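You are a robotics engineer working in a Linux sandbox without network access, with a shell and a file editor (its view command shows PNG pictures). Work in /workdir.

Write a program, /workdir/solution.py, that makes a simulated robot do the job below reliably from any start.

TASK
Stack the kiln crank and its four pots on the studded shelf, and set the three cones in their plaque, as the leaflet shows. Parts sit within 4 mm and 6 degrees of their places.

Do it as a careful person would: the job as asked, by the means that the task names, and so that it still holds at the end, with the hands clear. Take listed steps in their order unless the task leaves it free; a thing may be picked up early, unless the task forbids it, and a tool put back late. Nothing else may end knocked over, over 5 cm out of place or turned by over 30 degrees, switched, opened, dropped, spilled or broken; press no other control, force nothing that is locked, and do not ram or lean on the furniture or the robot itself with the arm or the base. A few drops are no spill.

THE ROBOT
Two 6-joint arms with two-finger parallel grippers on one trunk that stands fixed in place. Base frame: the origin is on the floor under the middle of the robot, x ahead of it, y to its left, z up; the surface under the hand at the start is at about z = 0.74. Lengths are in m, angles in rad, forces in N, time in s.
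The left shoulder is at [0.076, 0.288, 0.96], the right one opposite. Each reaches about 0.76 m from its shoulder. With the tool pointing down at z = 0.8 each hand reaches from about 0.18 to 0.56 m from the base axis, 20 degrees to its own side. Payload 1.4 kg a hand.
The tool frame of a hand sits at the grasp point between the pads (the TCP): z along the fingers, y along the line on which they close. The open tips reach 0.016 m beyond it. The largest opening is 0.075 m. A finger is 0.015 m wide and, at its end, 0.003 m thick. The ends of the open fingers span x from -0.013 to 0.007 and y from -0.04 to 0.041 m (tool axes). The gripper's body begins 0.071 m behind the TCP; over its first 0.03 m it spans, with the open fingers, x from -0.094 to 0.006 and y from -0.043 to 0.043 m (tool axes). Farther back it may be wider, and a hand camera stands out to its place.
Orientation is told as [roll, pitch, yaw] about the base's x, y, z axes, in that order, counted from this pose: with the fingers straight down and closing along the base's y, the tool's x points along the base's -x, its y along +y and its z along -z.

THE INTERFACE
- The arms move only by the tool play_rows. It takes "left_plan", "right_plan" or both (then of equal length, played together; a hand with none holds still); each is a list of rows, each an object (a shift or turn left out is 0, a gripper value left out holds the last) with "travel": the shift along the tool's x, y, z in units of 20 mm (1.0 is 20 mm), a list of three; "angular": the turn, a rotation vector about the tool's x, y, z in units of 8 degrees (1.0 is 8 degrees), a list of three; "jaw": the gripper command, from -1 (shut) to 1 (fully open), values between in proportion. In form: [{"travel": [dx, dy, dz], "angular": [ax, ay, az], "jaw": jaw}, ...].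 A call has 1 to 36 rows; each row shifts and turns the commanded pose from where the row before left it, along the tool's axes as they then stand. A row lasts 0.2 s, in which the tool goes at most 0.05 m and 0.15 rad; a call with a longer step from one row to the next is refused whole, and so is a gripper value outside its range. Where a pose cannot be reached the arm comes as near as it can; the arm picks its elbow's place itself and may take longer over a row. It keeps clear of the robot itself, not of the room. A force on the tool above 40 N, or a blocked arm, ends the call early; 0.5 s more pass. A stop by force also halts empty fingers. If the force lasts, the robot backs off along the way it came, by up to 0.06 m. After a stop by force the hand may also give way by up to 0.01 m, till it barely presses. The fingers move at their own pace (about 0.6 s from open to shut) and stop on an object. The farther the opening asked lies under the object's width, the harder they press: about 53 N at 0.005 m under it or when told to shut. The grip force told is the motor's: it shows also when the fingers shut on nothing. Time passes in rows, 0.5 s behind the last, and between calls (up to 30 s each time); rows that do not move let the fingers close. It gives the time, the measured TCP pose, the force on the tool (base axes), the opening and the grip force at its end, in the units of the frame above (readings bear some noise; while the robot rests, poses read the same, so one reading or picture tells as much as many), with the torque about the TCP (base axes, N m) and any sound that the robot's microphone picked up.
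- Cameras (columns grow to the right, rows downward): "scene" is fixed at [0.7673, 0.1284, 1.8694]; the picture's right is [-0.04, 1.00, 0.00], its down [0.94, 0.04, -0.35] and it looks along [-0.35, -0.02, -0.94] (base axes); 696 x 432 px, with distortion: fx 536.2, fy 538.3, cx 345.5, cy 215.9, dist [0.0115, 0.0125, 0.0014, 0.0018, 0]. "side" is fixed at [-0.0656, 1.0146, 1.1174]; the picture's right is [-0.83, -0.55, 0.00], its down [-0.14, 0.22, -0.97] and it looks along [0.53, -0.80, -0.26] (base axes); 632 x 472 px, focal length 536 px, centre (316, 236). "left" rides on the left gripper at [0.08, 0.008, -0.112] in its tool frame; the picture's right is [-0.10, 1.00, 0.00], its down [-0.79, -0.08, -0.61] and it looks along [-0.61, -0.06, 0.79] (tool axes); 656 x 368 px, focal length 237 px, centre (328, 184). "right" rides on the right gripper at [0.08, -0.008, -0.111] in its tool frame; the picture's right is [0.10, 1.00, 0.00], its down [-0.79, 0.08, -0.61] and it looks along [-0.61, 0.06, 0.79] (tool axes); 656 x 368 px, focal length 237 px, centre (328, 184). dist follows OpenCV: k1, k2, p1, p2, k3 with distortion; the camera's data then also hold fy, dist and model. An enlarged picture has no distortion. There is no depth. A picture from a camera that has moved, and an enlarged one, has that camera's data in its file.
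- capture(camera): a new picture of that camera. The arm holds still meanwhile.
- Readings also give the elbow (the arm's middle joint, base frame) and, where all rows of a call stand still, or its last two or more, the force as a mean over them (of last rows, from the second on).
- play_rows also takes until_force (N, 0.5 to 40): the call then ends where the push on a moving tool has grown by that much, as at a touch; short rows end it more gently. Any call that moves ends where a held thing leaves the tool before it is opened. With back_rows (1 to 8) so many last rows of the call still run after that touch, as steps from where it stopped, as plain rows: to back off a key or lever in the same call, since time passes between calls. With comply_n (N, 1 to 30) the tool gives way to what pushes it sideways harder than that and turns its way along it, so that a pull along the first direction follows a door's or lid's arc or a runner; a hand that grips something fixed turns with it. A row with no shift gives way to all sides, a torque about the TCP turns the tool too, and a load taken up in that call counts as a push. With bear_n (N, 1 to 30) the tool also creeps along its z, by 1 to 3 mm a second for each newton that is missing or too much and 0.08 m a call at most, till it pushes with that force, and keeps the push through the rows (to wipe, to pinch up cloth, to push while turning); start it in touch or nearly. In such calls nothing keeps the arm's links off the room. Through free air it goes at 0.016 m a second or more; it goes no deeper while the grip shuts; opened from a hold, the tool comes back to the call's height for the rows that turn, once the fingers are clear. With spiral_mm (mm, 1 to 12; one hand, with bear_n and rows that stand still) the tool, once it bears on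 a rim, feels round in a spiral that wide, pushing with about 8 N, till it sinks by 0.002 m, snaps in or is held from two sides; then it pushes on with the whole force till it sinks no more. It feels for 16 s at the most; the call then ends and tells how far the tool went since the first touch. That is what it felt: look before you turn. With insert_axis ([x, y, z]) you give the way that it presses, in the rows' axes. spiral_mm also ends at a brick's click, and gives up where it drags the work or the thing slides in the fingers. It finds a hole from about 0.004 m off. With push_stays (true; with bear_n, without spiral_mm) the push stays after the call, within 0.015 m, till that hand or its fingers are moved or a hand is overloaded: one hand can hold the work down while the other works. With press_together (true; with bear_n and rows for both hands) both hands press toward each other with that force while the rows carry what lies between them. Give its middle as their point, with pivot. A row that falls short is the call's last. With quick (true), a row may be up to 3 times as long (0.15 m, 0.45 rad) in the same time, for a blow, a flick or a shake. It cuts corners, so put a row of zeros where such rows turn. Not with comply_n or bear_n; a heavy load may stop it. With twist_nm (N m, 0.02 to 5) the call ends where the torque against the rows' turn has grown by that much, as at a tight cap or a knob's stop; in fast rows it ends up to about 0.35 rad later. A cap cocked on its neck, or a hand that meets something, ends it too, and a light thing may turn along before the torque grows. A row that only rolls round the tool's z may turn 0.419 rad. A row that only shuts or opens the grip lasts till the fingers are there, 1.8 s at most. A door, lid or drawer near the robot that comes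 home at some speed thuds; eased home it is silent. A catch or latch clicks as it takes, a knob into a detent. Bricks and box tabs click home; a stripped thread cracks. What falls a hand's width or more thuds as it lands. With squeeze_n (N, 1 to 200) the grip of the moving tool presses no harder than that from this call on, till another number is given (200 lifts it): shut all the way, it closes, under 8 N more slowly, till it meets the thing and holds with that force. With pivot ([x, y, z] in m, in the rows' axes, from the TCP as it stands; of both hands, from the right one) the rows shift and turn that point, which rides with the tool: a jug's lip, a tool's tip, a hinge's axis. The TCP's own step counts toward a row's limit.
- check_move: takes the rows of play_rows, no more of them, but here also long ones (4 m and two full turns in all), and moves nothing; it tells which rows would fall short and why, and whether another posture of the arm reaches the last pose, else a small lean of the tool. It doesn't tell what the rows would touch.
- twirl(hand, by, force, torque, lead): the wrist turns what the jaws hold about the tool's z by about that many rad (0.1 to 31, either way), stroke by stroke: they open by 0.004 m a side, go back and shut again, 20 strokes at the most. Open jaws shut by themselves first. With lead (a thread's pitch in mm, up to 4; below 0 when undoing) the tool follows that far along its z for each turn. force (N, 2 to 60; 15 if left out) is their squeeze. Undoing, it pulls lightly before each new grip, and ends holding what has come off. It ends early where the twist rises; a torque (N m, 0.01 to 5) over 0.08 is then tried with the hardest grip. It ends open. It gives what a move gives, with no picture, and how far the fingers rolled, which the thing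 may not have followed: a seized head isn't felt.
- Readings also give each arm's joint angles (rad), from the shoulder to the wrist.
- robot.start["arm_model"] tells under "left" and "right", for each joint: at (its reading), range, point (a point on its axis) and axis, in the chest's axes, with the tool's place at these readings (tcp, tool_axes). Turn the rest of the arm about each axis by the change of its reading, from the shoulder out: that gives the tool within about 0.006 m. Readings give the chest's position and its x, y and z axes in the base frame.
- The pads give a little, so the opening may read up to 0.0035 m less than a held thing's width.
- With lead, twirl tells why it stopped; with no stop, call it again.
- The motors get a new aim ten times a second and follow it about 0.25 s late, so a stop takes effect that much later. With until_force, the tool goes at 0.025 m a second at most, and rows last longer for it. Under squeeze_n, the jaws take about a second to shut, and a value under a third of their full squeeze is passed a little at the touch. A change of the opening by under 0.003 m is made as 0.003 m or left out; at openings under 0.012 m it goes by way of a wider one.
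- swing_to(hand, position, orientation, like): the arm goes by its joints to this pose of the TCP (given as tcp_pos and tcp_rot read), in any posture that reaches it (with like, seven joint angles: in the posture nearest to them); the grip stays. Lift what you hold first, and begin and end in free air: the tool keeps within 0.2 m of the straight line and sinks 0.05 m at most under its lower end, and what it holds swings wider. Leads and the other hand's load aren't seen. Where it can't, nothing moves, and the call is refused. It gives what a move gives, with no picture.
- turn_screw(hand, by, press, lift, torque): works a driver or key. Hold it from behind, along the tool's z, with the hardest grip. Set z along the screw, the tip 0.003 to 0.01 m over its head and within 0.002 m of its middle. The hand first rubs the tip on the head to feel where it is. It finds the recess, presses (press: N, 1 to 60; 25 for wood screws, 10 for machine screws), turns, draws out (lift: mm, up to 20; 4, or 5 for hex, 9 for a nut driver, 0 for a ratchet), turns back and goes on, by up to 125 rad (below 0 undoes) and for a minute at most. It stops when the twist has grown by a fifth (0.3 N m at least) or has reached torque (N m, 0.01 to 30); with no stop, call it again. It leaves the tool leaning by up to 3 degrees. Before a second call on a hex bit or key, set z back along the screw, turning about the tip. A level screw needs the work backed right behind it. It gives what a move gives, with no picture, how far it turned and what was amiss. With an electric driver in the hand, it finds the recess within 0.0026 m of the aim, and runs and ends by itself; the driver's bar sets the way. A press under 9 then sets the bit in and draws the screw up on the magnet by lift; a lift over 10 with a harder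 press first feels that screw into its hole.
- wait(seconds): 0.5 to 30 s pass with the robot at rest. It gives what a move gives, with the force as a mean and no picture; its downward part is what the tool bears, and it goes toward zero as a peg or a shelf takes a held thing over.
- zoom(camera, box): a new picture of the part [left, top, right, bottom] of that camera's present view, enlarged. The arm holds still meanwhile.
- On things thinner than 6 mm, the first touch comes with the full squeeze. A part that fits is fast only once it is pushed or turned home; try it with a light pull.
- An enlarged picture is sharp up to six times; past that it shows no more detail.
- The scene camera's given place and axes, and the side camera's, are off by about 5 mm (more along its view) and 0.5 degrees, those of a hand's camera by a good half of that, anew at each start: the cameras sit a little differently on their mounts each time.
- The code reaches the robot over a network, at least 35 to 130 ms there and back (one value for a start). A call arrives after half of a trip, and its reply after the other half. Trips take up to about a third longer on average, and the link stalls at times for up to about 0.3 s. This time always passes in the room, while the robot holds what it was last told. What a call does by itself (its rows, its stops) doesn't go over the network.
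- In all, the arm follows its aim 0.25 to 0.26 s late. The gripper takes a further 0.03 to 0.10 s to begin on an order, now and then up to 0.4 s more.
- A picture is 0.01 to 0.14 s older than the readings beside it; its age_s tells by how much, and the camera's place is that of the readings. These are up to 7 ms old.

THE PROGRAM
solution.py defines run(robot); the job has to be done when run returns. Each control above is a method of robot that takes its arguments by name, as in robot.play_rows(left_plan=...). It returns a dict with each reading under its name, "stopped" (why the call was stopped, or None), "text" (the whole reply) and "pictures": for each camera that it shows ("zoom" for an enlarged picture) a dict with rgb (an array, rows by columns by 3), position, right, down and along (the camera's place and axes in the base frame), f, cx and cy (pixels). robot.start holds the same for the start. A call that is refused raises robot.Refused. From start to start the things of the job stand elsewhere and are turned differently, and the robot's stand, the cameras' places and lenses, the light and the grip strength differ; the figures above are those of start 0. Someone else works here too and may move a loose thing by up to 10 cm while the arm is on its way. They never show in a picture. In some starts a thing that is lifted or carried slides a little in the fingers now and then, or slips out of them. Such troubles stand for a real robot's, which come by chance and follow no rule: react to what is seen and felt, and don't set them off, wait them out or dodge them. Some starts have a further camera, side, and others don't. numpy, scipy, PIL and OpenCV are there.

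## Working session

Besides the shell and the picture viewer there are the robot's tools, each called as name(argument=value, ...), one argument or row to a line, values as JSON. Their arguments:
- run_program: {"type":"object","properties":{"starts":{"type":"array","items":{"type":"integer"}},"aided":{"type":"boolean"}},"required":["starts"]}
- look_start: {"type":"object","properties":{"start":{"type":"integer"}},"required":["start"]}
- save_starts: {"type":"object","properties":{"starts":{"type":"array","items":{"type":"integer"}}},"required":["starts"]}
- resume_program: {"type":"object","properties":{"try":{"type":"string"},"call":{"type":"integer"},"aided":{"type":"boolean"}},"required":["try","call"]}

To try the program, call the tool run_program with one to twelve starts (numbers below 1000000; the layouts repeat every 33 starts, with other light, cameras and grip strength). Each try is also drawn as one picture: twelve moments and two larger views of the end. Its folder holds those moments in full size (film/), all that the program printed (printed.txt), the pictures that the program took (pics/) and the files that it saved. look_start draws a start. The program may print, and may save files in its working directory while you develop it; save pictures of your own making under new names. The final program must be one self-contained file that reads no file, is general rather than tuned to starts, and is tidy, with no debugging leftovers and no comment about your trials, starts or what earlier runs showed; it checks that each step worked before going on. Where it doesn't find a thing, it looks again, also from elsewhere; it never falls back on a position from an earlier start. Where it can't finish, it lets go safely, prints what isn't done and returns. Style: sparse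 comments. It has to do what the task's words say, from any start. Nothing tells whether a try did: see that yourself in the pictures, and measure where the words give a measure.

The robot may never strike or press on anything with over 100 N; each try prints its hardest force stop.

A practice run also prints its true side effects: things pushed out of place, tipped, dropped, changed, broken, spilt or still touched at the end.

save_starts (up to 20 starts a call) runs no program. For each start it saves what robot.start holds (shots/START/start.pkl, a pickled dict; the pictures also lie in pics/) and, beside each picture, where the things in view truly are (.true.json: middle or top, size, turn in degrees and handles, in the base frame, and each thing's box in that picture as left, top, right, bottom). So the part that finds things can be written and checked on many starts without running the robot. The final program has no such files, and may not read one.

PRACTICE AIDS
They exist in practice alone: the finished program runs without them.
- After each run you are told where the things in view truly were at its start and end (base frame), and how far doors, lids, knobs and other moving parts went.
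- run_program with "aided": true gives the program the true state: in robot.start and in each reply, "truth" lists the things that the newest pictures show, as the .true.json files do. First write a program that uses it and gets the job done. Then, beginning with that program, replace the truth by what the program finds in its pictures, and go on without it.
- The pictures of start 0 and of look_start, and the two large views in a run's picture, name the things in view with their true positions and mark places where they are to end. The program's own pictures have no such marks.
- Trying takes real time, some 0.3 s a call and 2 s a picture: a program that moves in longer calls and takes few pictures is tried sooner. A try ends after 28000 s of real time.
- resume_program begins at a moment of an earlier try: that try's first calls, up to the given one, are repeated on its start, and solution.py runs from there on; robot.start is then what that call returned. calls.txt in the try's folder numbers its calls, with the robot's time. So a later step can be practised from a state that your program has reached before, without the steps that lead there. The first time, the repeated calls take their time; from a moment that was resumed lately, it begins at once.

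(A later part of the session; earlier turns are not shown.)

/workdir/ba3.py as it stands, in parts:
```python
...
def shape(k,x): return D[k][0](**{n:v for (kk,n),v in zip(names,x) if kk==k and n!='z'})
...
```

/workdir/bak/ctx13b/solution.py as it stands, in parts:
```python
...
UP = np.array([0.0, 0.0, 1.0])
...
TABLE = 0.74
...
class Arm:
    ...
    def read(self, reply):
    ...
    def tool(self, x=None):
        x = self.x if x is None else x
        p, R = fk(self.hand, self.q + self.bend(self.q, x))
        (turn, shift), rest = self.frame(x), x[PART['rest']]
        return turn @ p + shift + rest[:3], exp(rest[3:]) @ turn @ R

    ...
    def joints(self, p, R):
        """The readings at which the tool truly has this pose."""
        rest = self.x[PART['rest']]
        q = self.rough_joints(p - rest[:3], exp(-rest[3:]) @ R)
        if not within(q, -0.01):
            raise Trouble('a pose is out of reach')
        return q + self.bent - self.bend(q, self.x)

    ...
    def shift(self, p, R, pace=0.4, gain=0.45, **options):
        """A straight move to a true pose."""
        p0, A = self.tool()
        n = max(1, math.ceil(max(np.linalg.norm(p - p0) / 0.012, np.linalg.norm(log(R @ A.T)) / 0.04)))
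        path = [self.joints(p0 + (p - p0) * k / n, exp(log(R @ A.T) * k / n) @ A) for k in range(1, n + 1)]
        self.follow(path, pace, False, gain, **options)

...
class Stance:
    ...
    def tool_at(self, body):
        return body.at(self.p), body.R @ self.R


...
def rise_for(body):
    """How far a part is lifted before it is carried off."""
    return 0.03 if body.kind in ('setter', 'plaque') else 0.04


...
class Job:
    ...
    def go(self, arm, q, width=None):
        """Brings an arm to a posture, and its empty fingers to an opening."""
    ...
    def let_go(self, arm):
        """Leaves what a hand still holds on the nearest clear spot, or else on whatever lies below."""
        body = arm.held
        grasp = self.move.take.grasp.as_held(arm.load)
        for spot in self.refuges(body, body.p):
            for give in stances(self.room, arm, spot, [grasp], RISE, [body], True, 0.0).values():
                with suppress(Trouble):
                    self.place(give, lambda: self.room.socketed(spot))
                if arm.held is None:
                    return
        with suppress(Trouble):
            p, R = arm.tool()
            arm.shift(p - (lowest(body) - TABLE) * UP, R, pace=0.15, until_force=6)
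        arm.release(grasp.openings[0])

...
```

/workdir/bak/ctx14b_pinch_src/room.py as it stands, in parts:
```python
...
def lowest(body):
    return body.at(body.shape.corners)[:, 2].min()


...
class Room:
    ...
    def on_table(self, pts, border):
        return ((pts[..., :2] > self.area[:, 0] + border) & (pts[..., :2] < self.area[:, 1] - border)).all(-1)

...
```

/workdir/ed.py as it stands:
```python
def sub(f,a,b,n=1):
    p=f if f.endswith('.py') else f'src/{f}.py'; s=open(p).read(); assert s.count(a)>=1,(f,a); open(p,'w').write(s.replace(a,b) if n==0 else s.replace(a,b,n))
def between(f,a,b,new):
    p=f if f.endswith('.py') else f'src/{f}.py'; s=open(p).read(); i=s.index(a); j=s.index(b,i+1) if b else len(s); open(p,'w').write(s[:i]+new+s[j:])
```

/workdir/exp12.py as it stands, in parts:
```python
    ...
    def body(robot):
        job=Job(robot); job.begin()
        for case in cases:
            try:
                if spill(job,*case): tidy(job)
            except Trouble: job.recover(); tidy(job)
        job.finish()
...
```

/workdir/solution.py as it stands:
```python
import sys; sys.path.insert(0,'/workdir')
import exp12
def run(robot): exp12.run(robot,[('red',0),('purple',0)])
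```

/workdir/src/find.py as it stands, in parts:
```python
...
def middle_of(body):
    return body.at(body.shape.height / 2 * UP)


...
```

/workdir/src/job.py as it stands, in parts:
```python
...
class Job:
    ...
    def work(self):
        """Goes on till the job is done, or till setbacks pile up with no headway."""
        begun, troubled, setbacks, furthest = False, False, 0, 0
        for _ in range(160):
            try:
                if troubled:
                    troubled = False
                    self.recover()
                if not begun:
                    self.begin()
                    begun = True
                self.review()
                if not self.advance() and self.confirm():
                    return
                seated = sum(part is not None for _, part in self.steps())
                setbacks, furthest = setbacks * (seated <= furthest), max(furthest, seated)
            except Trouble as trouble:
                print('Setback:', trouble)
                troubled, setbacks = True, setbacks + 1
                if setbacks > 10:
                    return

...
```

```bash
cd /workdir && for d in runs/03[1-9]_* runs/04[01]_*; do echo "$d: $(tr '\n' ';' < $d/printed.txt | sed 's/Setback: //g; s/the commanded pose is now the measured one//g; s/stopped in row [0-9]* ([a-z]* hand)//g' | cut -c1-220)"; done; cat src/sight.py
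```

```text
runs/031_start29: 
runs/032_start29: 
runs/033_start29: 
runs/034_start29: 
runs/035_start29: dev abort;
runs/036_start131: something holds the tall up;something holds the tall up;something holds the tall up;the tall has slid in the fingers;the left arm was stopped: : the held thing left the tool; ;the red is not where it was;the purple is no
runs/036_start132: the pink has slid in the fingers;Done.;
runs/036_start133: Done.;
runs/036_start134: the short has slid in the fingers;Done.;
runs/036_start135: the left arm was stopped: : the held thing left the tool; ;Done.;
runs/036_start136: Done.;
runs/036_start137: Done.;
runs/036_start138: the plaque has slid in the fingers;the plaque has slid in the fingers;the plaque has slid in the fingers;the plaque has slid in the fingers;the plaque has slid in the fingers;the plaque has slid in the fingers;the plaque
runs/036_start139: Done.;
runs/036_start140: Done.;
runs/037_start131: dev abort;
runs/037_start164: dev abort;
runs/038_start131: {'left_tcp_pos': [0.689, 0.1029, 0.8269], 'left_tcp_rot': [-0.023, -0.907, -0.26], 'left_force': [-0.9, -0.6, 2.8], 'left_mean force': [-0.34, -0.08, 2.11], 'left_wrist_torque': [0.02, 0.09, 0.02], 'left_width': 0.0238, 
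runs/039_start171: the fingers closed to 0.010 m on the tall;dev abort;
runs/039_start45: dev abort;
runs/040_start171: dev abort;
runs/040_start49: dev abort;
runs/041_start205: Done.;
runs/041_start207: Done.;
runs/041_start208: Done.;
runs/041_start209: the left arm was stopped: : the held thing left the tool; ;the setter is not where it was;Done.;
runs/041_start210: Done.;
runs/041_start211: the left arm was stopped: : the held thing left the tool; ;the short has slid in the fingers;the left arm was stopped: : the held thing left the tool; ;the green is not where it was;Done.;
runs/041_start214: Done.;
runs/041_start217: the right arm was stopped: : the held thing left the tool; ;the pink is not where it was;no arm can bring a pink part to its place;the pink is not where it was;no arm can bring a pink part to its place;the pink is not wh
runs/041_start224: Done.;
runs/041_start230: the green is not where it was;Done.;
from plan import *

SURE, CLEAR = 0.55, 0.75
FLOOR = doubt_of(0.0004, 0.0003, 0.004, 0.004)
PLAY = np.array([0.0012, 0.0006, 0.0004, 0.008, 0.008, 0.025])  # how a held part may lie off its grip
CONE_PLAY = np.array([0.0003, 0.0015, 0.0004, 0.015, 0.04, 0.008])
SLIDES = grid((0.032, 0.001), 0, 0, 0, 0, (0.45, 0.03))
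ROLLS = grid((0.006, 0.001), 0, (0.003, 0.001), 0, (0.36, 0.04), (0.09, 0.03))
FAR_SLIDES = grid((0.03, 0.0015), (0.012, 0.002), 0, 0, 0, (0.9, 0.05))
LOST = 0.015
LEDGES = (('shelf', SHELF_TOP, 0.15), ('setter', PLATE, 0.06), ('rack', 0.0158, 0.08))
UPRIGHT = (0.0, np.eye(3))
RESTS = {
    **dict.fromkeys(('setter', 'plaque'), [UPRIGHT]),
    **{k: [UPRIGHT, (SHAPES[k].radius, LYING[k])] for k in PILLARS},
    **{k: [UPRIGHT, (SHAPES[k].radius, LYING[k]), (SHAPES[k].height, OVER)] for k in POTS},
    **{k: [UPRIGHT, (0.0043, LYING[k])] for k in CONES},
}


def zoom_box(lens, middle, times):
    """The box of an enlarged picture round a pixel."""
    size = lens[2]
    half = size / times / 2
    middle = np.clip(middle, half, size - half)
    return [int(round(v)) for v in np.r_[middle - half, middle + half]]


def pixels_in(lens, eye, pts):
    c = (pts - eye.p) @ eye.R
    return lens[1] + lens[0] * c[..., :2] / np.maximum(c[..., 2:], 1e-3)


def toward(p, ideal, reach):
    """A point moved a little toward where it would ideally be."""
    off = (ideal - p) * [1, 1, 0]
    return np.r_[(p + off * min(1, reach / (np.linalg.norm(off) + 1e-9)))[:2], ideal[2]]


def blur_of(root):
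    """The doubt of a camera's direction."""
    return np.linalg.norm(root[3:], axis=1).max()


def grip_twists(arm):
    """Twists of the held body: shifts downward, outward and across the pads, and turns about those ways."""
    p, R = arm.tool()
    out = unit(np.cross(R[:, 1], UP))
    ways = np.c_[np.cross(R[:, 1], out), out, R[:, 1]]
    return np.block([[ways, np.cross(ways.T, arm.held.p - p).T], [np.zeros((3, 3)), ways]])


class Sight:
    """Keeps the room's bodies and the arms' faults in step with the cameras."""

    def __init__(self, robot, arms):
        self.robot, self.arms, self.scene = robot, arms, robot.start['pictures']['scene']
        self.eye = eye_of(self.scene)
        self.room = Room(find_corner(View(self.scene, self.eye)))
        self.lenses = {'scene': lens_of(self.scene), **{arm.hand: arm.lens for arm in arms}}
        self.suspects, self.refound, self.lost = set(), set(), []

    def picture(self, camera, box=None):
        if box is None:
            return self.robot.capture(camera=camera)['pictures'][camera]
        return self.robot.zoom(camera=camera, box=box)['pictures']['zoom']

    def steady_picture(self, arm):
        """A picture from a hand's camera, taken once the arm has stopped creeping."""
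        for _ in range(3):
            picture, (p, R) = self.picture(arm.hand), fk(arm.hand, arm.q)
            if np.linalg.norm(p + R @ arm.camera[0] - picture['position']) < 0.002:
                break
            arm.pause(1)
        return picture

    def mosaic(self):
        """The table in the scene camera, pieced together from enlarged pictures."""
        lens, area = self.lenses['scene'], self.room.area + [-0.03, 0.03]
        spots = spots_in(area, 0.02)
        uv = pixels_in(lens, self.eye, np.vstack([lifted(spots, TABLE), lifted(spots, TABLE + 0.09)]))
        uv = uv[((uv > 0) & (uv < lens[2])).all(1)]
        times = float(np.clip((self.eye.p[2] - TABLE) / lens[0] / 0.0009, 1.5, 6))
        low, span, tile = uv.min(0), np.ptp(uv, axis=0), lens[2] / times * 0.9
        f, centre = lens[0] * times, (lens[1] - low) * times
        rgb = np.zeros((int(span[1] * times), int(span[0] * times), 3), np.uint8)
        for cell in np.unique((uv - low) // tile, axis=0):
            part = self.picture('scene', zoom_box(lens, low + (cell + 0.5) * tile, times))
            k = f / part['f']
            M = np.c_[k * np.eye(2), centre - 0.5 - k * (np.array([part['cx'], part['cy']]) - 0.5)]
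            cv2.warpAffine(np.ascontiguousarray(part['rgb'][:, :, :3]), M, rgb.shape[1::-1], rgb, cv2.INTER_LINEAR,
                           cv2.BORDER_TRANSPARENT)
        return View({'rgb': rgb, 'f': f, 'cx': centre[0], 'cy': centre[1]}, self.eye)

    def survey(self):
        """The first map, from the scene camera."""
        view = self.mosaic()
        for kinds, least in ((('shelf', 'setter'), 0.35), (COUNTS, SURE)):
            self.room.bodies = []
            self.scan(view, kinds, least)
            loose = {b: spread_of(standing_doubt(b, 0.02, 0.05)) for b in self.room.bodies}
            Fit([view], self.room.bodies, loose, spread_of(doubt_of(0.002, 0.012, 0.008, 0.002))).settle()
        self.room.furnish(find_corner(view), np.zeros(3))

    def carried(self):
        return [arm.held for arm in self.arms]

    def missing(self):
        counts = {**COUNTS, **dict.fromkeys(CONES, 1)}
        return {kind: n - len(self.room.all(kind)) for kind, n in counts.items() if n > len(self.room.all(kind))}

    def admit(self, body):
        body.doubt = standing_doubt(body, 0.002, 0.03)
        self.room.bodies.append(body)

    def suspect(self, bodies):
        """Marks bodies as maybe gone; one with a stack on it cannot be."""
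        self.suspects.update(b for b in bodies if b.kind in SOCKETS or not self.room.over(b, self.carried()))

    def lose(self, body):
        for gone in [body] + self.room.cones_in(body, self.carried()):
            self.room.bodies.remove(gone)
            self.suspects.discard(gone)
            self.lost.append(gone)

    def overview(self):
        """The scene camera's view, lined up with the map; marks the bodies that it doesn't show."""
        view, bodies = self.mosaic(), self.room.bodies
        fit = Fit([view], bodies, {b: spread_of(b.doubt) for b in bodies}, spread_of(doubt_of(0.002, 0.004, 0.003, 0.002)))
        fit.settle()
        self.suspect(b for b in bodies for share, count in [fit.support([b])] if share < 0.25 and count > 20)
        return fit

    def close_up(self, camera, view, body):
        """An enlarged view of a body, from where another view was taken."""
        lens = self.lenses[camera]
        uv = pixels_in(lens, view.eye, body.at(body.shape.corners))
        times = float(np.clip((lens[2] / (1.8 * np.ptp(uv, axis=0) + 16)).min(), 1.6, 5))
        return View(self.picture(camera, zoom_box(lens, (uv.min(0) + uv.max(0)) / 2, times)), view.eye, view.table_tint())

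    def sightings(self, view, kind, others, count, near=None):
        """Sightings of a kind as it can rest or lean, on the table or on the stack; best first, as (score, body)."""
        room, found = self.room, []
        levels = [(TABLE, room.area)] + [(b.p[2] + top, b.p[:2, None] + [-r, r]) for base, top, r in LEDGES
                                         for b in room.all(base) if base != 'rack' or kind in CONES]
        if near is not None:
            levels = [(z, np.clip(near[:2, None] + [-0.11, 0.11], area[:, :1], area[:, 1:])) for z, area in levels]
        for (z, area), (height, R) in product(levels, RESTS[kind]):
            rest = Body(kind, SHAPES[kind], (z + height) * UP, R)
            found += [f for f in search(view, kind, area, others, count, rest) if room.bears(f[1])]
        if sum(score > CLEAR for score, _ in found) < count:
            height, R = RESTS[kind][:2][-1]
            for z, area in (level for level in levels if level[0] < TABLE + 0.02):
                leads = proposals(view, kind, area, Body(kind, SHAPES[kind], (z + height) * UP, R), 12)
                leads = [b for b in leads if apart(view, b, others)][:count + 1]
                found += [(score, b) for score, b in (tip_up(view, lead, z, others) for lead in leads)
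                          if apart(view, b, others) and room.bears(b)]
        return sorted(found, key=lambda f: -f[0])

    def hunt(self, camera, view, blockers, guesses):
        """Adds the missing bodies that a view shows, at a guess or anywhere, if an enlarged picture bears them out."""
        self.scan(view, [kind for kind in self.missing() if kind in ('shelf', 'rack', *CONES)], blockers=blockers)
        for kind, count in self.missing().items():
            others = self.room.bodies + list(blockers)
            likely = [b.copy() for b in guesses if b.kind == kind and self.room.bears(b) and not clashes(b, others)]
            leads = [(judge(view, b, others, 0.004), b) for b in likely]
            leads += self.sightings(view, kind, others, count)[:count + 2] if kind in RESTS else []
            for score, lead in leads:
                others = self.room.bodies + list(blockers)
                if score > SURE - 0.1 and kind in self.missing() and not clashes(lead, others):
                    close = self.close_up(camera, view, lead)
                    rivals = self.sightings(close, kind, others, 1, lead.p) if kind in RESTS else []
                    score, body = max([(judge(close, lead, others, 0.003), lead)] + rivals, key=lambda f: f[0])
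                    if score > SURE:
                        body = right_end_up(close, body, others) if kind in POTS and body.lean > LEVEL else body
                        self.admit(body)
                        self.refound.add(body)

    def scan(self, view, kinds, least=SURE, blockers=()):
        """Adds the missing bodies of these kinds that a view shows."""
        room = self.room
        for kind in kinds:
            count = self.missing().get(kind, 0)
            if count and kind not in CONES:
                for score, body in search(view, kind, room.area, room.bodies + list(blockers), count)[:count]:
                    if score > least:
                        self.admit(body)
        for holder in room.all(*SOCKETS) if set(kinds) & {*CONES, *SOCKETS} else ():
            self.scan_cones(view, holder, blockers)

    def scan_cones(self, view, holder, blockers):
        """Tells the cones in a holder by colour, and which way round a rack stands."""
        room, kinds, options = self.room, [k for k in CONES if k in self.missing()], []
        unsure = holder.kind == 'rack' and not room.cones_in(holder)
        for turn in (0, math.pi)[:1 + unsure] if kinds and holder.lean < 0.1 else ():
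            turned = holder.copy(R=holder.R @ rz(turn))
            free = room.free_sockets(turned)
            order = max(permutations(free + [None] * (len(kinds) - len(free)), len(kinds)), key=lambda ps: sum(
                likeness(view, k, p + PROBES[k]).mean() for k, p in zip(kinds, ps) if p is not None))
            cones = [Body(k, SHAPES[k], p, turned.R) for k, p in zip(kinds, order) if p is not None]
            scores = [judge(view, b, room.bodies + cones + list(blockers), 0.003, 0.1) for b in cones]
            options.append((sum(scores), turned.R, [b for b, score in zip(cones, scores) if score > 0.4]))
        _, R, cones = max(options, key=lambda o: o[0], default=(0, None, []))
        for body in cones:
            holder.R = R
            self.admit(room.socketed(body))

    def find_mount(self, arm):
        """Learns how the hand camera sits from the fingers' edges."""
        eye = Eye(*arm.lens_pose())
        view = View(self.picture(arm.hand, zoom_box(arm.lens, arm.lens[1], 2)), eye)
        eye.p = eye.p + UP
        root = np.diag(SIZES[PART['mount']])
        fit = Fit([view], [Body('fingers', make_finger_edges(arm.width), UP)], {}, root, gap=2)
        fit.sweep(eye, grid((0.01, 0.001), (0.007, 0.001), (0.01, 0.001), 0, 0, 0), 4)
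        if fit.settle((6, 5, 4, 3, 2, 2)).support()[0] < 0.4:
            return False
        arm.learn(np.eye(len(arm.x))[PART['mount']], root, fit.twist(eye), fit.covariance(eye))
        return True

    def align(self, arm, view, root):
        """Fits the map and what the hand holds to a view from the hand's camera."""
        arm.carry()
        eye, held, (p, R) = view.eye, arm.held, arm.tool()
        riders = [Body('gripper', make_gripper(arm.width), p, R)]
        bodies = [b for b in self.room.bodies if np.linalg.norm(b.p - eye.p) < 0.55]
        loose = {b: spread_of(b.doubt) for b in bodies}
        if held is not None:
            loose[held] = grip_twists(arm) * (CONE_PLAY if held.kind in CONES else PLAY)
            riders.append(held)
        fit = Fit([view], bodies, loose, root, riders[:1], riders, gap=3)
        if held is not None:
            fit.anchor(held, p + R @ arm.gripped[0], R @ arm.gripped[1])
        if blur_of(root) > LOST:
            fit.sweep(eye, grid(0, 0, 0, *[(0.12, 0.02)] * 3), 6)
            fit.sweep(eye, grid(*[(0.024, 0.012)] * 2, (0.012, 0.012), *[(0.04, 0.02)] * 3), 5)
        if blur_of(root) > 0.006:
            fit.sweep(eye, grid(*[(0.006, 0.006)] * 3, *[(0.03, 0.01)] * 3), 3)
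        return fit.settle((6, 5, 4, 3, 2))

    def chase(self, fit, body, cones, wanted):
        """Tries a standing body, with the cones in it, a little way off if it is wanted or fits badly."""
        share, count = fit.support([body])
        turn = (0.3, min(0.1, 0.0015 / body.shape.radius)) if body.doubt[5] else 0
        twists = grid(*[(0.026 if body.kind in POTS else 0.012, 0.0012)] * 2, 0, 0, 0, turn)
        if wanted:
            fit.leap(body, twists, 0.06, along=cones)
        elif share < 0.45 and count > 30:
            fit.leap(body, twists, 0.25 if count > 60 else 0.4, doubt_of(0.002, 0.002, 0.03, 0.03), cones)

    def flip(self, fit, holder, cones, wanted):
        """Tries a holder on the table the other way round, with each of its cones in its own socket."""
        share, count = fit.support(cones)
        if holder.lean < 0.1 and grounded(holder) and (share < 0.8 if wanted else share < 0.6 and count > 25):
            shifts = {holder: np.zeros(3), **dict.fromkeys(cones, holder.R @ [0, -0.004, 0])}
            misfit = 1 - fit.support(shifts)[0]
            fit.attempt({b: np.r_[shift, math.pi * UP] for b, shift in shifts.items()}, max(0.3 * misfit, 0.04))

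    def upend(self, fit, body):
        """Tries a round part that may have fallen the other end up."""
        return fit.attempt({body: np.r_[barrel(body.kind) * body.R[:, 2], math.pi * body.R[:, 1]]}, 0.05)

    def follow_slide(self, fit, arm):
        """Tries the held part at other places in the fingers; returns whether it lies at one."""
        held, (p, R), ways = arm.held, arm.tool(), grip_twists(arm)
        slid = fit.leap(held, SLIDES @ ways.T, 0.1)
        if held.kind == 'plaque':
            slid |= fit.leap(held, ROLLS @ ways.T, 0.1)
        if fit.support([held])[0] < 0.6:
            slid |= fit.leap(held, FAR_SLIDES @ ways.T, 0.2)
        if held in self.refound and held.kind in POTS + PILLARS:
            slid |= self.upend(fit, held)
        if held.kind in CONES and fit.support([held])[0] < 0.82:
            slid |= fit.attempt({held: np.r_[2 * R[:, 1] * ((p - held.p) @ R[:, 1]), math.pi * held.R[:, 2]]}, 0.1)
        return slid

    def look(self, arm, focus=(), target=None):
        """Corrects the arm, what it holds and the bodies in view from its camera; a focus is also seen enlarged."""
        picture, held = self.steady_picture(arm), arm.held
        eye, root, J = arm.expect()
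        cones = {b: self.room.cones_in(b, [held]) for b in self.room.bodies if b is not held}
        seated = sum(cones.values(), [])
        fit = self.align(arm, View(picture, eye), root)
        standing = [b for b in fit.bodies if b is not held]
        near = [b for b in standing if b not in seated and np.linalg.norm(b.p - eye.p) < 0.28 and blur_of(root) < LOST]
        for body in near:
            self.chase(fit, body, cones[body], target in (body, *cones[body]))
        if focus:
            uv = pixels_in(arm.lens, eye, np.vstack([b.at(b.shape.corners) for b in focus]))
            times = float(np.clip((arm.lens[2] / (np.ptp(uv, axis=0) + 16)).min(), 1.6, 4))
            box = zoom_box(arm.lens, (uv.min(0) + uv.max(0)) / 2, times)
            fit.views.append(View(self.picture(arm.hand, box), eye))
            fit.again((6, 4, 3, 2))
        for body in (b for b in near if b.kind in SOCKETS):
            self.flip(fit, body, cones[body], target in (body, *cones[body]))
        if target in self.refound and (target.kind in POTS or target.kind in PILLARS and target.lean > FALLEN):
            self.upend(fit, target)
        slid = held is not None and self.follow_slide(fit, arm)
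        astray = [b for b in standing for share, count in [fit.support([b])]
                  if share < 0.35 and count > 30 and np.linalg.norm(b.p - eye.p) < 0.4]
        if astray:
            fit.without(astray)
        share, count = fit.support([b for b in standing if b not in astray])
        proven = share >= 0.5 and count >= 60 * (1 + len(astray))
        if not proven and (blur_of(root) > LOST or len(astray) > 2 or (count >= 60 and share < 0.45)):
            fit.undo()
            self.suspect(astray if blur_of(root) < LOST else ())
            return None
        arm.learn(J, root, fit.twist(eye), fit.covariance(eye))
        if held is not None:
            arm.hold(held, slid)
        self.suspect(astray)
        for body in standing:
            share, count = fit.support([body])
            if share > 0.55 and count > 15:
                self.suspects.discard(body)
                body.doubt = np.maximum(np.sqrt(np.diag(fit.covariance(body))), FLOOR) * (body.doubt > 0)
        for cone in seated:  # it has little play in its socket
            home = self.room.socketed(cone)
            turn = wrap(cone.yaw - home.yaw, PERIODS[cone.kind])
            cone.p, cone.R = toward(home.p, cone.p, 0.0005), rz(cone.yaw - turn + np.clip(turn, -0.03, 0.03))
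        return fit

    def vantages(self, arm, spots, weights):
        """Postures from which the hand camera sees most of these points, best first, with what each one sees."""
        az, r, z, tilt, roll = (a.ravel() for a in np.meshgrid(
            np.arange(-1.4, 1.5, 0.2), (0.16, 0.23, 0.3, 0.38, 0.46), (0.88, 0.94, 1.01), (-0.3, 0, 0.3), (-0.9, 0, 0.9)))
        R = rz(az) @ ry(-tilt) @ rz(roll) @ R0
        p = arm_root(arm.hand) * [1, 1, 0] + np.c_[r * np.cos(az), r * np.sin(az), z]
        q = arm.rough_joints(p, R)
        usable = within(q, 0.1)
        p, R, q = p[usable], R[usable], q[usable]
        at, axes = arm.lens_pose()
        c = (spots - (p + R @ at)[:, None]) @ (R @ axes)
        uv = arm.lens[1] + arm.lens[0] * c[..., :2] / np.maximum(c[..., 2:], 1e-3)
        far = np.linalg.norm(c, axis=2)
        seen = ((uv > 25) & (uv < arm.lens[2] - 25)).all(2) * np.clip((0.55 - far) / 0.25, 0, 1)
        found, blocks = [], [b for b in self.room.bodies if b.p[2] > TABLE + 0.01]
        best = np.argsort(-seen @ weights)[:120]
        best = best[self.room.sweep_gaps(arm, q[best], arm.width, None)[1] > 0.018][:25] if len(best) else best
        for k in best:
            gripper = Body('gripper', make_gripper(arm.width), p[k], R[k])
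            found.append((q[k], seen[k] * ~hidden(Eye(p[k] + R[k] @ at, R[k] @ axes), spots, blocks + [gripper])))
        return sorted(found, key=lambda f: -f[1] @ weights)
```

```bash
cd /workdir && cp bak/ctx14a/src/*.py src/ && python - <<'E'
from ed import *
sub('job','''        """Leaves what a hand still holds on the nearest clear spot, or else on whatever lies below."""''','''        """Leaves what a hand still holds on the nearest clear spot, or else on what lies below it on the table."""''')
sub('job','''        with suppress(Trouble):
            p, R = arm.tool()
            arm.shift(p - (lowest(body) - TABLE) * UP, R, pace=0.15, until_force=6)
''','''        if not self.room.on_table(middle_of(body), body.shape.radius):
            p, R = self.move.take.tool_at(self.move.origin)
            self.go(arm, arm.joints(p + rise_for(body) * UP, R))
        for _ in range(3):  # the joints' friction can pass for a touch
            with suppress(Trouble):
                p, R = arm.tool()
                arm.shift(p - (lowest(body) - TABLE) * UP, R, pace=0.15, until_force=6)
''')
E
grep -n "def on_table" -A6 src/room.py; grep -n "def middle_of" -A4 src/*.py; python build.py && wc solution.py && python -c "
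import ast;ast.parse(open('solution.py').read())" && mkdir -p bak/ctx15a && cp -r src solution.py bak/ctx15a/ && diff <(cat bak/ctx13b/solution.py) solution.py
```

```text
83:    def on_table(self, pts, border):
84-        return ((pts[..., :2] > self.area[:, 0] + border) & (pts[..., :2] < self.area[:, 1] - border)).all(-1)
85-
86-    def gaps(self, balls, skip=(), other=None):
87-        """For sets of balls (set, ball, 4), the gap to each obstacle near by, as rows."""
88-        flat, rows = balls.reshape(-1, 4).astype(np.float32), []
89-        pts, radii = flat[:, :3], flat[:, 3]
src/find.py:126:def middle_of(body):
src/find.py-127-    return body.at(body.shape.height / 2 * UP)
src/find.py-128-
src/find.py-129-
src/find.py-130-def apart(view, body, others):
dups set()
unused ['run']
long lines 0 lines 2520
  2520  15660 120821 solution.py
693c693
<     def leap(self, body, twists, gain=0.08, spread=None, along=()):
---
>     def leap(self, body, twists, gain=0.08, doubt=None, along=()):
696c696
<         if spread is None and np.abs(d / doubt_of(0.002, 0.002, 0.07, 0.07)).max() < 1:
---
>         if doubt is None and np.abs(d / doubt_of(0.002, 0.002, 0.07, 0.07)).max() < 1:
699c699
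<         return self.attempt({b: np.r_[d[:3] + swing @ (b.p - body.p), d[3:]] for b in (body, *along)}, gain, spread)
---
>         return self.attempt({b: np.r_[d[:3] + swing @ (b.p - body.p), d[3:]] for b in (body, *along)}, gain, doubt)
701,702c701,702
<     def attempt(self, twists, gain, spread=None):
<         """Moves some bodies, each by its twist, if they fit clearly better then."""
---
>     def attempt(self, twists, gain, doubt=None):
>         """Moves some bodies, each by its twist and perhaps with another doubt, if they fit clearly better then."""
707c707
<             self.x[part], self.slots[body] = 0, (part, own if spread is None else spread)
---
>             self.x[part], self.slots[body] = 0, (part, own if doubt is None else doubt[:, None] * (own > 0))
797c797
< FALLEN, SOCKET = 0.4, 0.0051
---
> LEVEL, FALLEN, SOCKET = 0.01, 0.4, 0.0051
865a866,870
> def propped(body):
>     """Whether a part stands aslant, as it can only where it leans on something."""
>     return abs(wrap(body.lean, math.pi / 2)) > (0.045 if body.lean > FALLEN else LEVEL)
> 
> 
867c872,874
<     """The doubt of a body that rests on a level; an upright round one has no turn."""
---
>     """The doubt of a body that rests on a level, or is propped up; an upright round one has no turn."""
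>     if propped(body):
>         return doubt_of(shift, min(shift, 0.003), turn, turn)
889c896,929
<     return share * count / (count + 4) * min(1.0, 0.3 + 1.4 * tint[len(tint) // 4:].mean()) * min(1.0, 2 * shown.mean())
---
>     share *= count / (count + 4) * (0.9 if propped(body) else 1.0)
>     return share * min(1.0, 0.3 + 1.4 * tint[len(tint) // 4:].mean()) * min(1.0, 2 * shown.mean())
> 
> 
> def middle_of(body):
>     return body.at(body.shape.height / 2 * UP)
> 
> 
> def apart(view, body, others):
>     """Whether a body is seen elsewhere than the known parts that could be taken for it."""
>     ray = unit(middle_of(body) - view.eye.p)
>     alike = [b for b in others if b.kind in TINTS and b.kind != 'shelf' and (b.kind in CONES) == (body.kind in CONES)]
>     return all(np.linalg.norm(np.cross(middle_of(b) - view.eye.p, ray)) > 0.018 for b in alike)
> 
> 
> def tip_up(view, lead, level, others):
>     """The best fit of a part that is seen where a lead is, but slants up from a level; as (score, body)."""
>     shape, half, ray = lead.shape, lead.shape.height / 2 * UP, middle_of(lead) - view.eye.p
>     pixel, flat = np.linalg.norm(ray) / view.f, lead.kind in ('setter', 'plaque')
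>     size = np.linalg.norm(shape.corners - half, axis=1).max()
>     part = view.around(middle_of(lead) + grid(*[(size, size)] * 3), 0.012 / pixel)
>     spins = {'setter': [lead.yaw], 'plaque': [lead.yaw, lead.yaw + math.pi]}.get(lead.kind, [0.0])
>     shifts, options = grid((0.014, 0.002), (0.014, 0.002), 0, 0, 0, (0.24, 0.06) * flat), []
>     for lean in () if part is None else (0.1, 0.22, 0.36, 0.52) if flat else np.arange(0.2, 3, 0.196):
>         ways = np.linspace(0, 2 * math.pi, int(4 + 26 * math.sin(lean)), endpoint=False)
>         for way, spin in product(ways, np.arange(0, 2, 0.53) if lead.kind in CONES else spins):
>             R = exp(lean * rz(way)[:, 0]) @ rz(spin)
>             height = level - ((shape.corners - half) @ R[2]).min()
>             body = lead.copy(view.eye.p + ray * (height - view.eye.p[2]) / ray[2] - R @ half, R)
>             scores = Fit([part], [body], {}, spread_of(doubt_of()), gap=0.003 / pixel).scores(body, shifts, 0.002 / pixel)
>             d = shifts[scores.argmax()]
>             options.append((scores.max(), body.copy(body.p + d[:3], exp(d[3:]) @ R)))
>     best = [body for _, body in sorted(options, key=lambda o: -o[0])[:6]]
>     return max(((judge(view, b, others, 0.002, 0.06), b) for b in best), key=lambda f: f[0], default=(0.0, lead))
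905a946,955
> def right_end_up(view, pot, others):
>     """A fallen pot as it is or end for end, whichever explains more of the picture's edges."""
>     def evidence(body):
>         judge(view, body, others, 0.005, 0.06)
>         share, count = Fit([view], [body], {}, spread_of(doubt_of()), others).support()
>         return (share - 0.4) * count
> 
>     return max(pot, pot.copy(pot.at(pot.shape.height * UP), pot.R @ ry(math.pi)), key=evidence)
> 
> 
1283c1333
<         """Whether the table or a part of the stack lies right under a body."""
---
>         """Whether the table or a part of the stack lies right under a body, and a prop at it if it slants."""
1285a1336,1337
>         if propped(body) and self.gaps(np.c_[body.at(body.shape.cover[:, :3]), body.shape.cover[:, 3]][None]).min() > 0.005:
>             return False
1288c1340
<         bases = [b for b in self.all('shelf', 'setter', *PILLARS) if b.kind != body.kind]
---
>         bases = [b for b in self.all('shelf', 'setter', *SOCKETS, *PILLARS) if b.kind != body.kind]
1460c1512
<     if body.lean < FALLEN:
---
>     if body.lean < FALLEN or body.kind not in FALLEN_GRASPS:
1563c1615
<     fallen = body.lean > FALLEN
---
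>     fallen = body.lean > FALLEN and body.kind in FALLEN_GRASPS
1617c1669
< SURE = 0.55
---
> SURE, CLEAR = 0.55, 0.75
1624a1677
> LEDGES = (('shelf', SHELF_TOP, 0.15), ('setter', PLATE, 0.06), ('rack', 0.0158, 0.08))
1627,1628c1680
<     'setter': [UPRIGHT],
<     'plaque': [UPRIGHT, (0.015, FLAT), (0.015, FLAT.T), (0.0159, OVER)],
---
>     **dict.fromkeys(('setter', 'plaque'), [UPRIGHT]),
1756c1808
<         """Sightings of a kind in any way that it can rest, on the table or on the stack; best first, as (score, body)."""
---
>         """Sightings of a kind as it can rest or lean, on the table or on the stack; best first, as (score, body)."""
1758,1763c1810,1824
<         levels = [(b.p[2] + top, b.p[:2, None] + [-r, r])
<                   for base, top, r in (('shelf', SHELF_TOP, 0.15), ('setter', PLATE, 0.06)) for b in room.all(base)]
<         for (z, area), (height, R) in product([(TABLE, room.area)] + levels, RESTS[kind]):
<             area = area if near is None else np.clip(near[:2, None] + [-0.11, 0.11], area[:, :1], area[:, 1:])
<             found += search(view, kind, area, others, count, Body(kind, SHAPES[kind], (z + height) * UP, R))
<         return sorted((f for f in found if room.bears(f[1])), key=lambda f: -f[0])
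---
>         levels = [(TABLE, room.area)] + [(b.p[2] + top, b.p[:2, None] + [-r, r]) for base, top, r in LEDGES
>                                          for b in room.all(base) if base != 'rack' or kind in CONES]
>         if near is not None:
>             levels = [(z, np.clip(near[:2, None] + [-0.11, 0.11], area[:, :1], area[:, 1:])) for z, area in levels]
>         for (z, area), (height, R) in product(levels, RESTS[kind]):
>             rest = Body(kind, SHAPES[kind], (z + height) * UP, R)
>             found += [f for f in search(view, kind, area, others, count, rest) if room.bears(f[1])]
>         if sum(score > CLEAR for score, _ in found) < count:
>             height, R = RESTS[kind][:2][-1]
>             for z, area in (level for level in levels if level[0] < TABLE + 0.02):
>                 leads = proposals(view, kind, area, Body(kind, SHAPES[kind], (z + height) * UP, R), 12)
>                 leads = [b for b in leads if apart(view, b, others)][:count + 1]
>                 found += [(score, b) for score, b in (tip_up(view, lead, z, others) for lead in leads)
>                           if apart(view, b, others) and room.bears(b)]
>         return sorted(found, key=lambda f: -f[0])
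1779a1841
>                         body = right_end_up(close, body, others) if kind in POTS and body.lean > LEVEL else body
1853c1915
<             fit.leap(body, twists, 0.25 if count > 60 else 0.4, spread_of(standing_doubt(body, 0.002, 0.03)), cones)
---
>             fit.leap(body, twists, 0.25 if count > 60 else 0.4, doubt_of(0.002, 0.002, 0.03, 0.03), cones)
2327c2389
<             for spot in self.refuges(body, home.at(body.shape.height / 2 * UP)):
---
>             for spot in self.refuges(body, middle_of(home)):
2357c2419
<         fallen = [b for b in room.all(*FALLEN_GRASPS) if b.lean > FALLEN]
---
>         fallen = [b for b in room.all(*GRASPS) if b.lean > LEVEL and b not in seated]
2425c2487
<         """Leaves what a hand still holds on the nearest clear spot, or else on whatever lies below."""
---
>         """Leaves what a hand still holds on the nearest clear spot, or else on what lies below it on the table."""
2434,2436c2496,2502
<         with suppress(Trouble):
<             p, R = arm.tool()
<             arm.shift(p - (lowest(body) - TABLE) * UP, R, pace=0.15, until_force=6)
---
>         if not self.room.on_table(middle_of(body), body.shape.radius):
>             p, R = self.move.take.tool_at(self.move.origin)
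>             self.go(arm, arm.joints(p + rise_for(body) * UP, R))
>         for _ in range(3):  # the joints' friction can pass for a touch
>             with suppress(Trouble):
>                 p, R = arm.tool()
>                 arm.shift(p - (lowest(body) - TABLE) * UP, R, pace=0.15, until_force=6)
```

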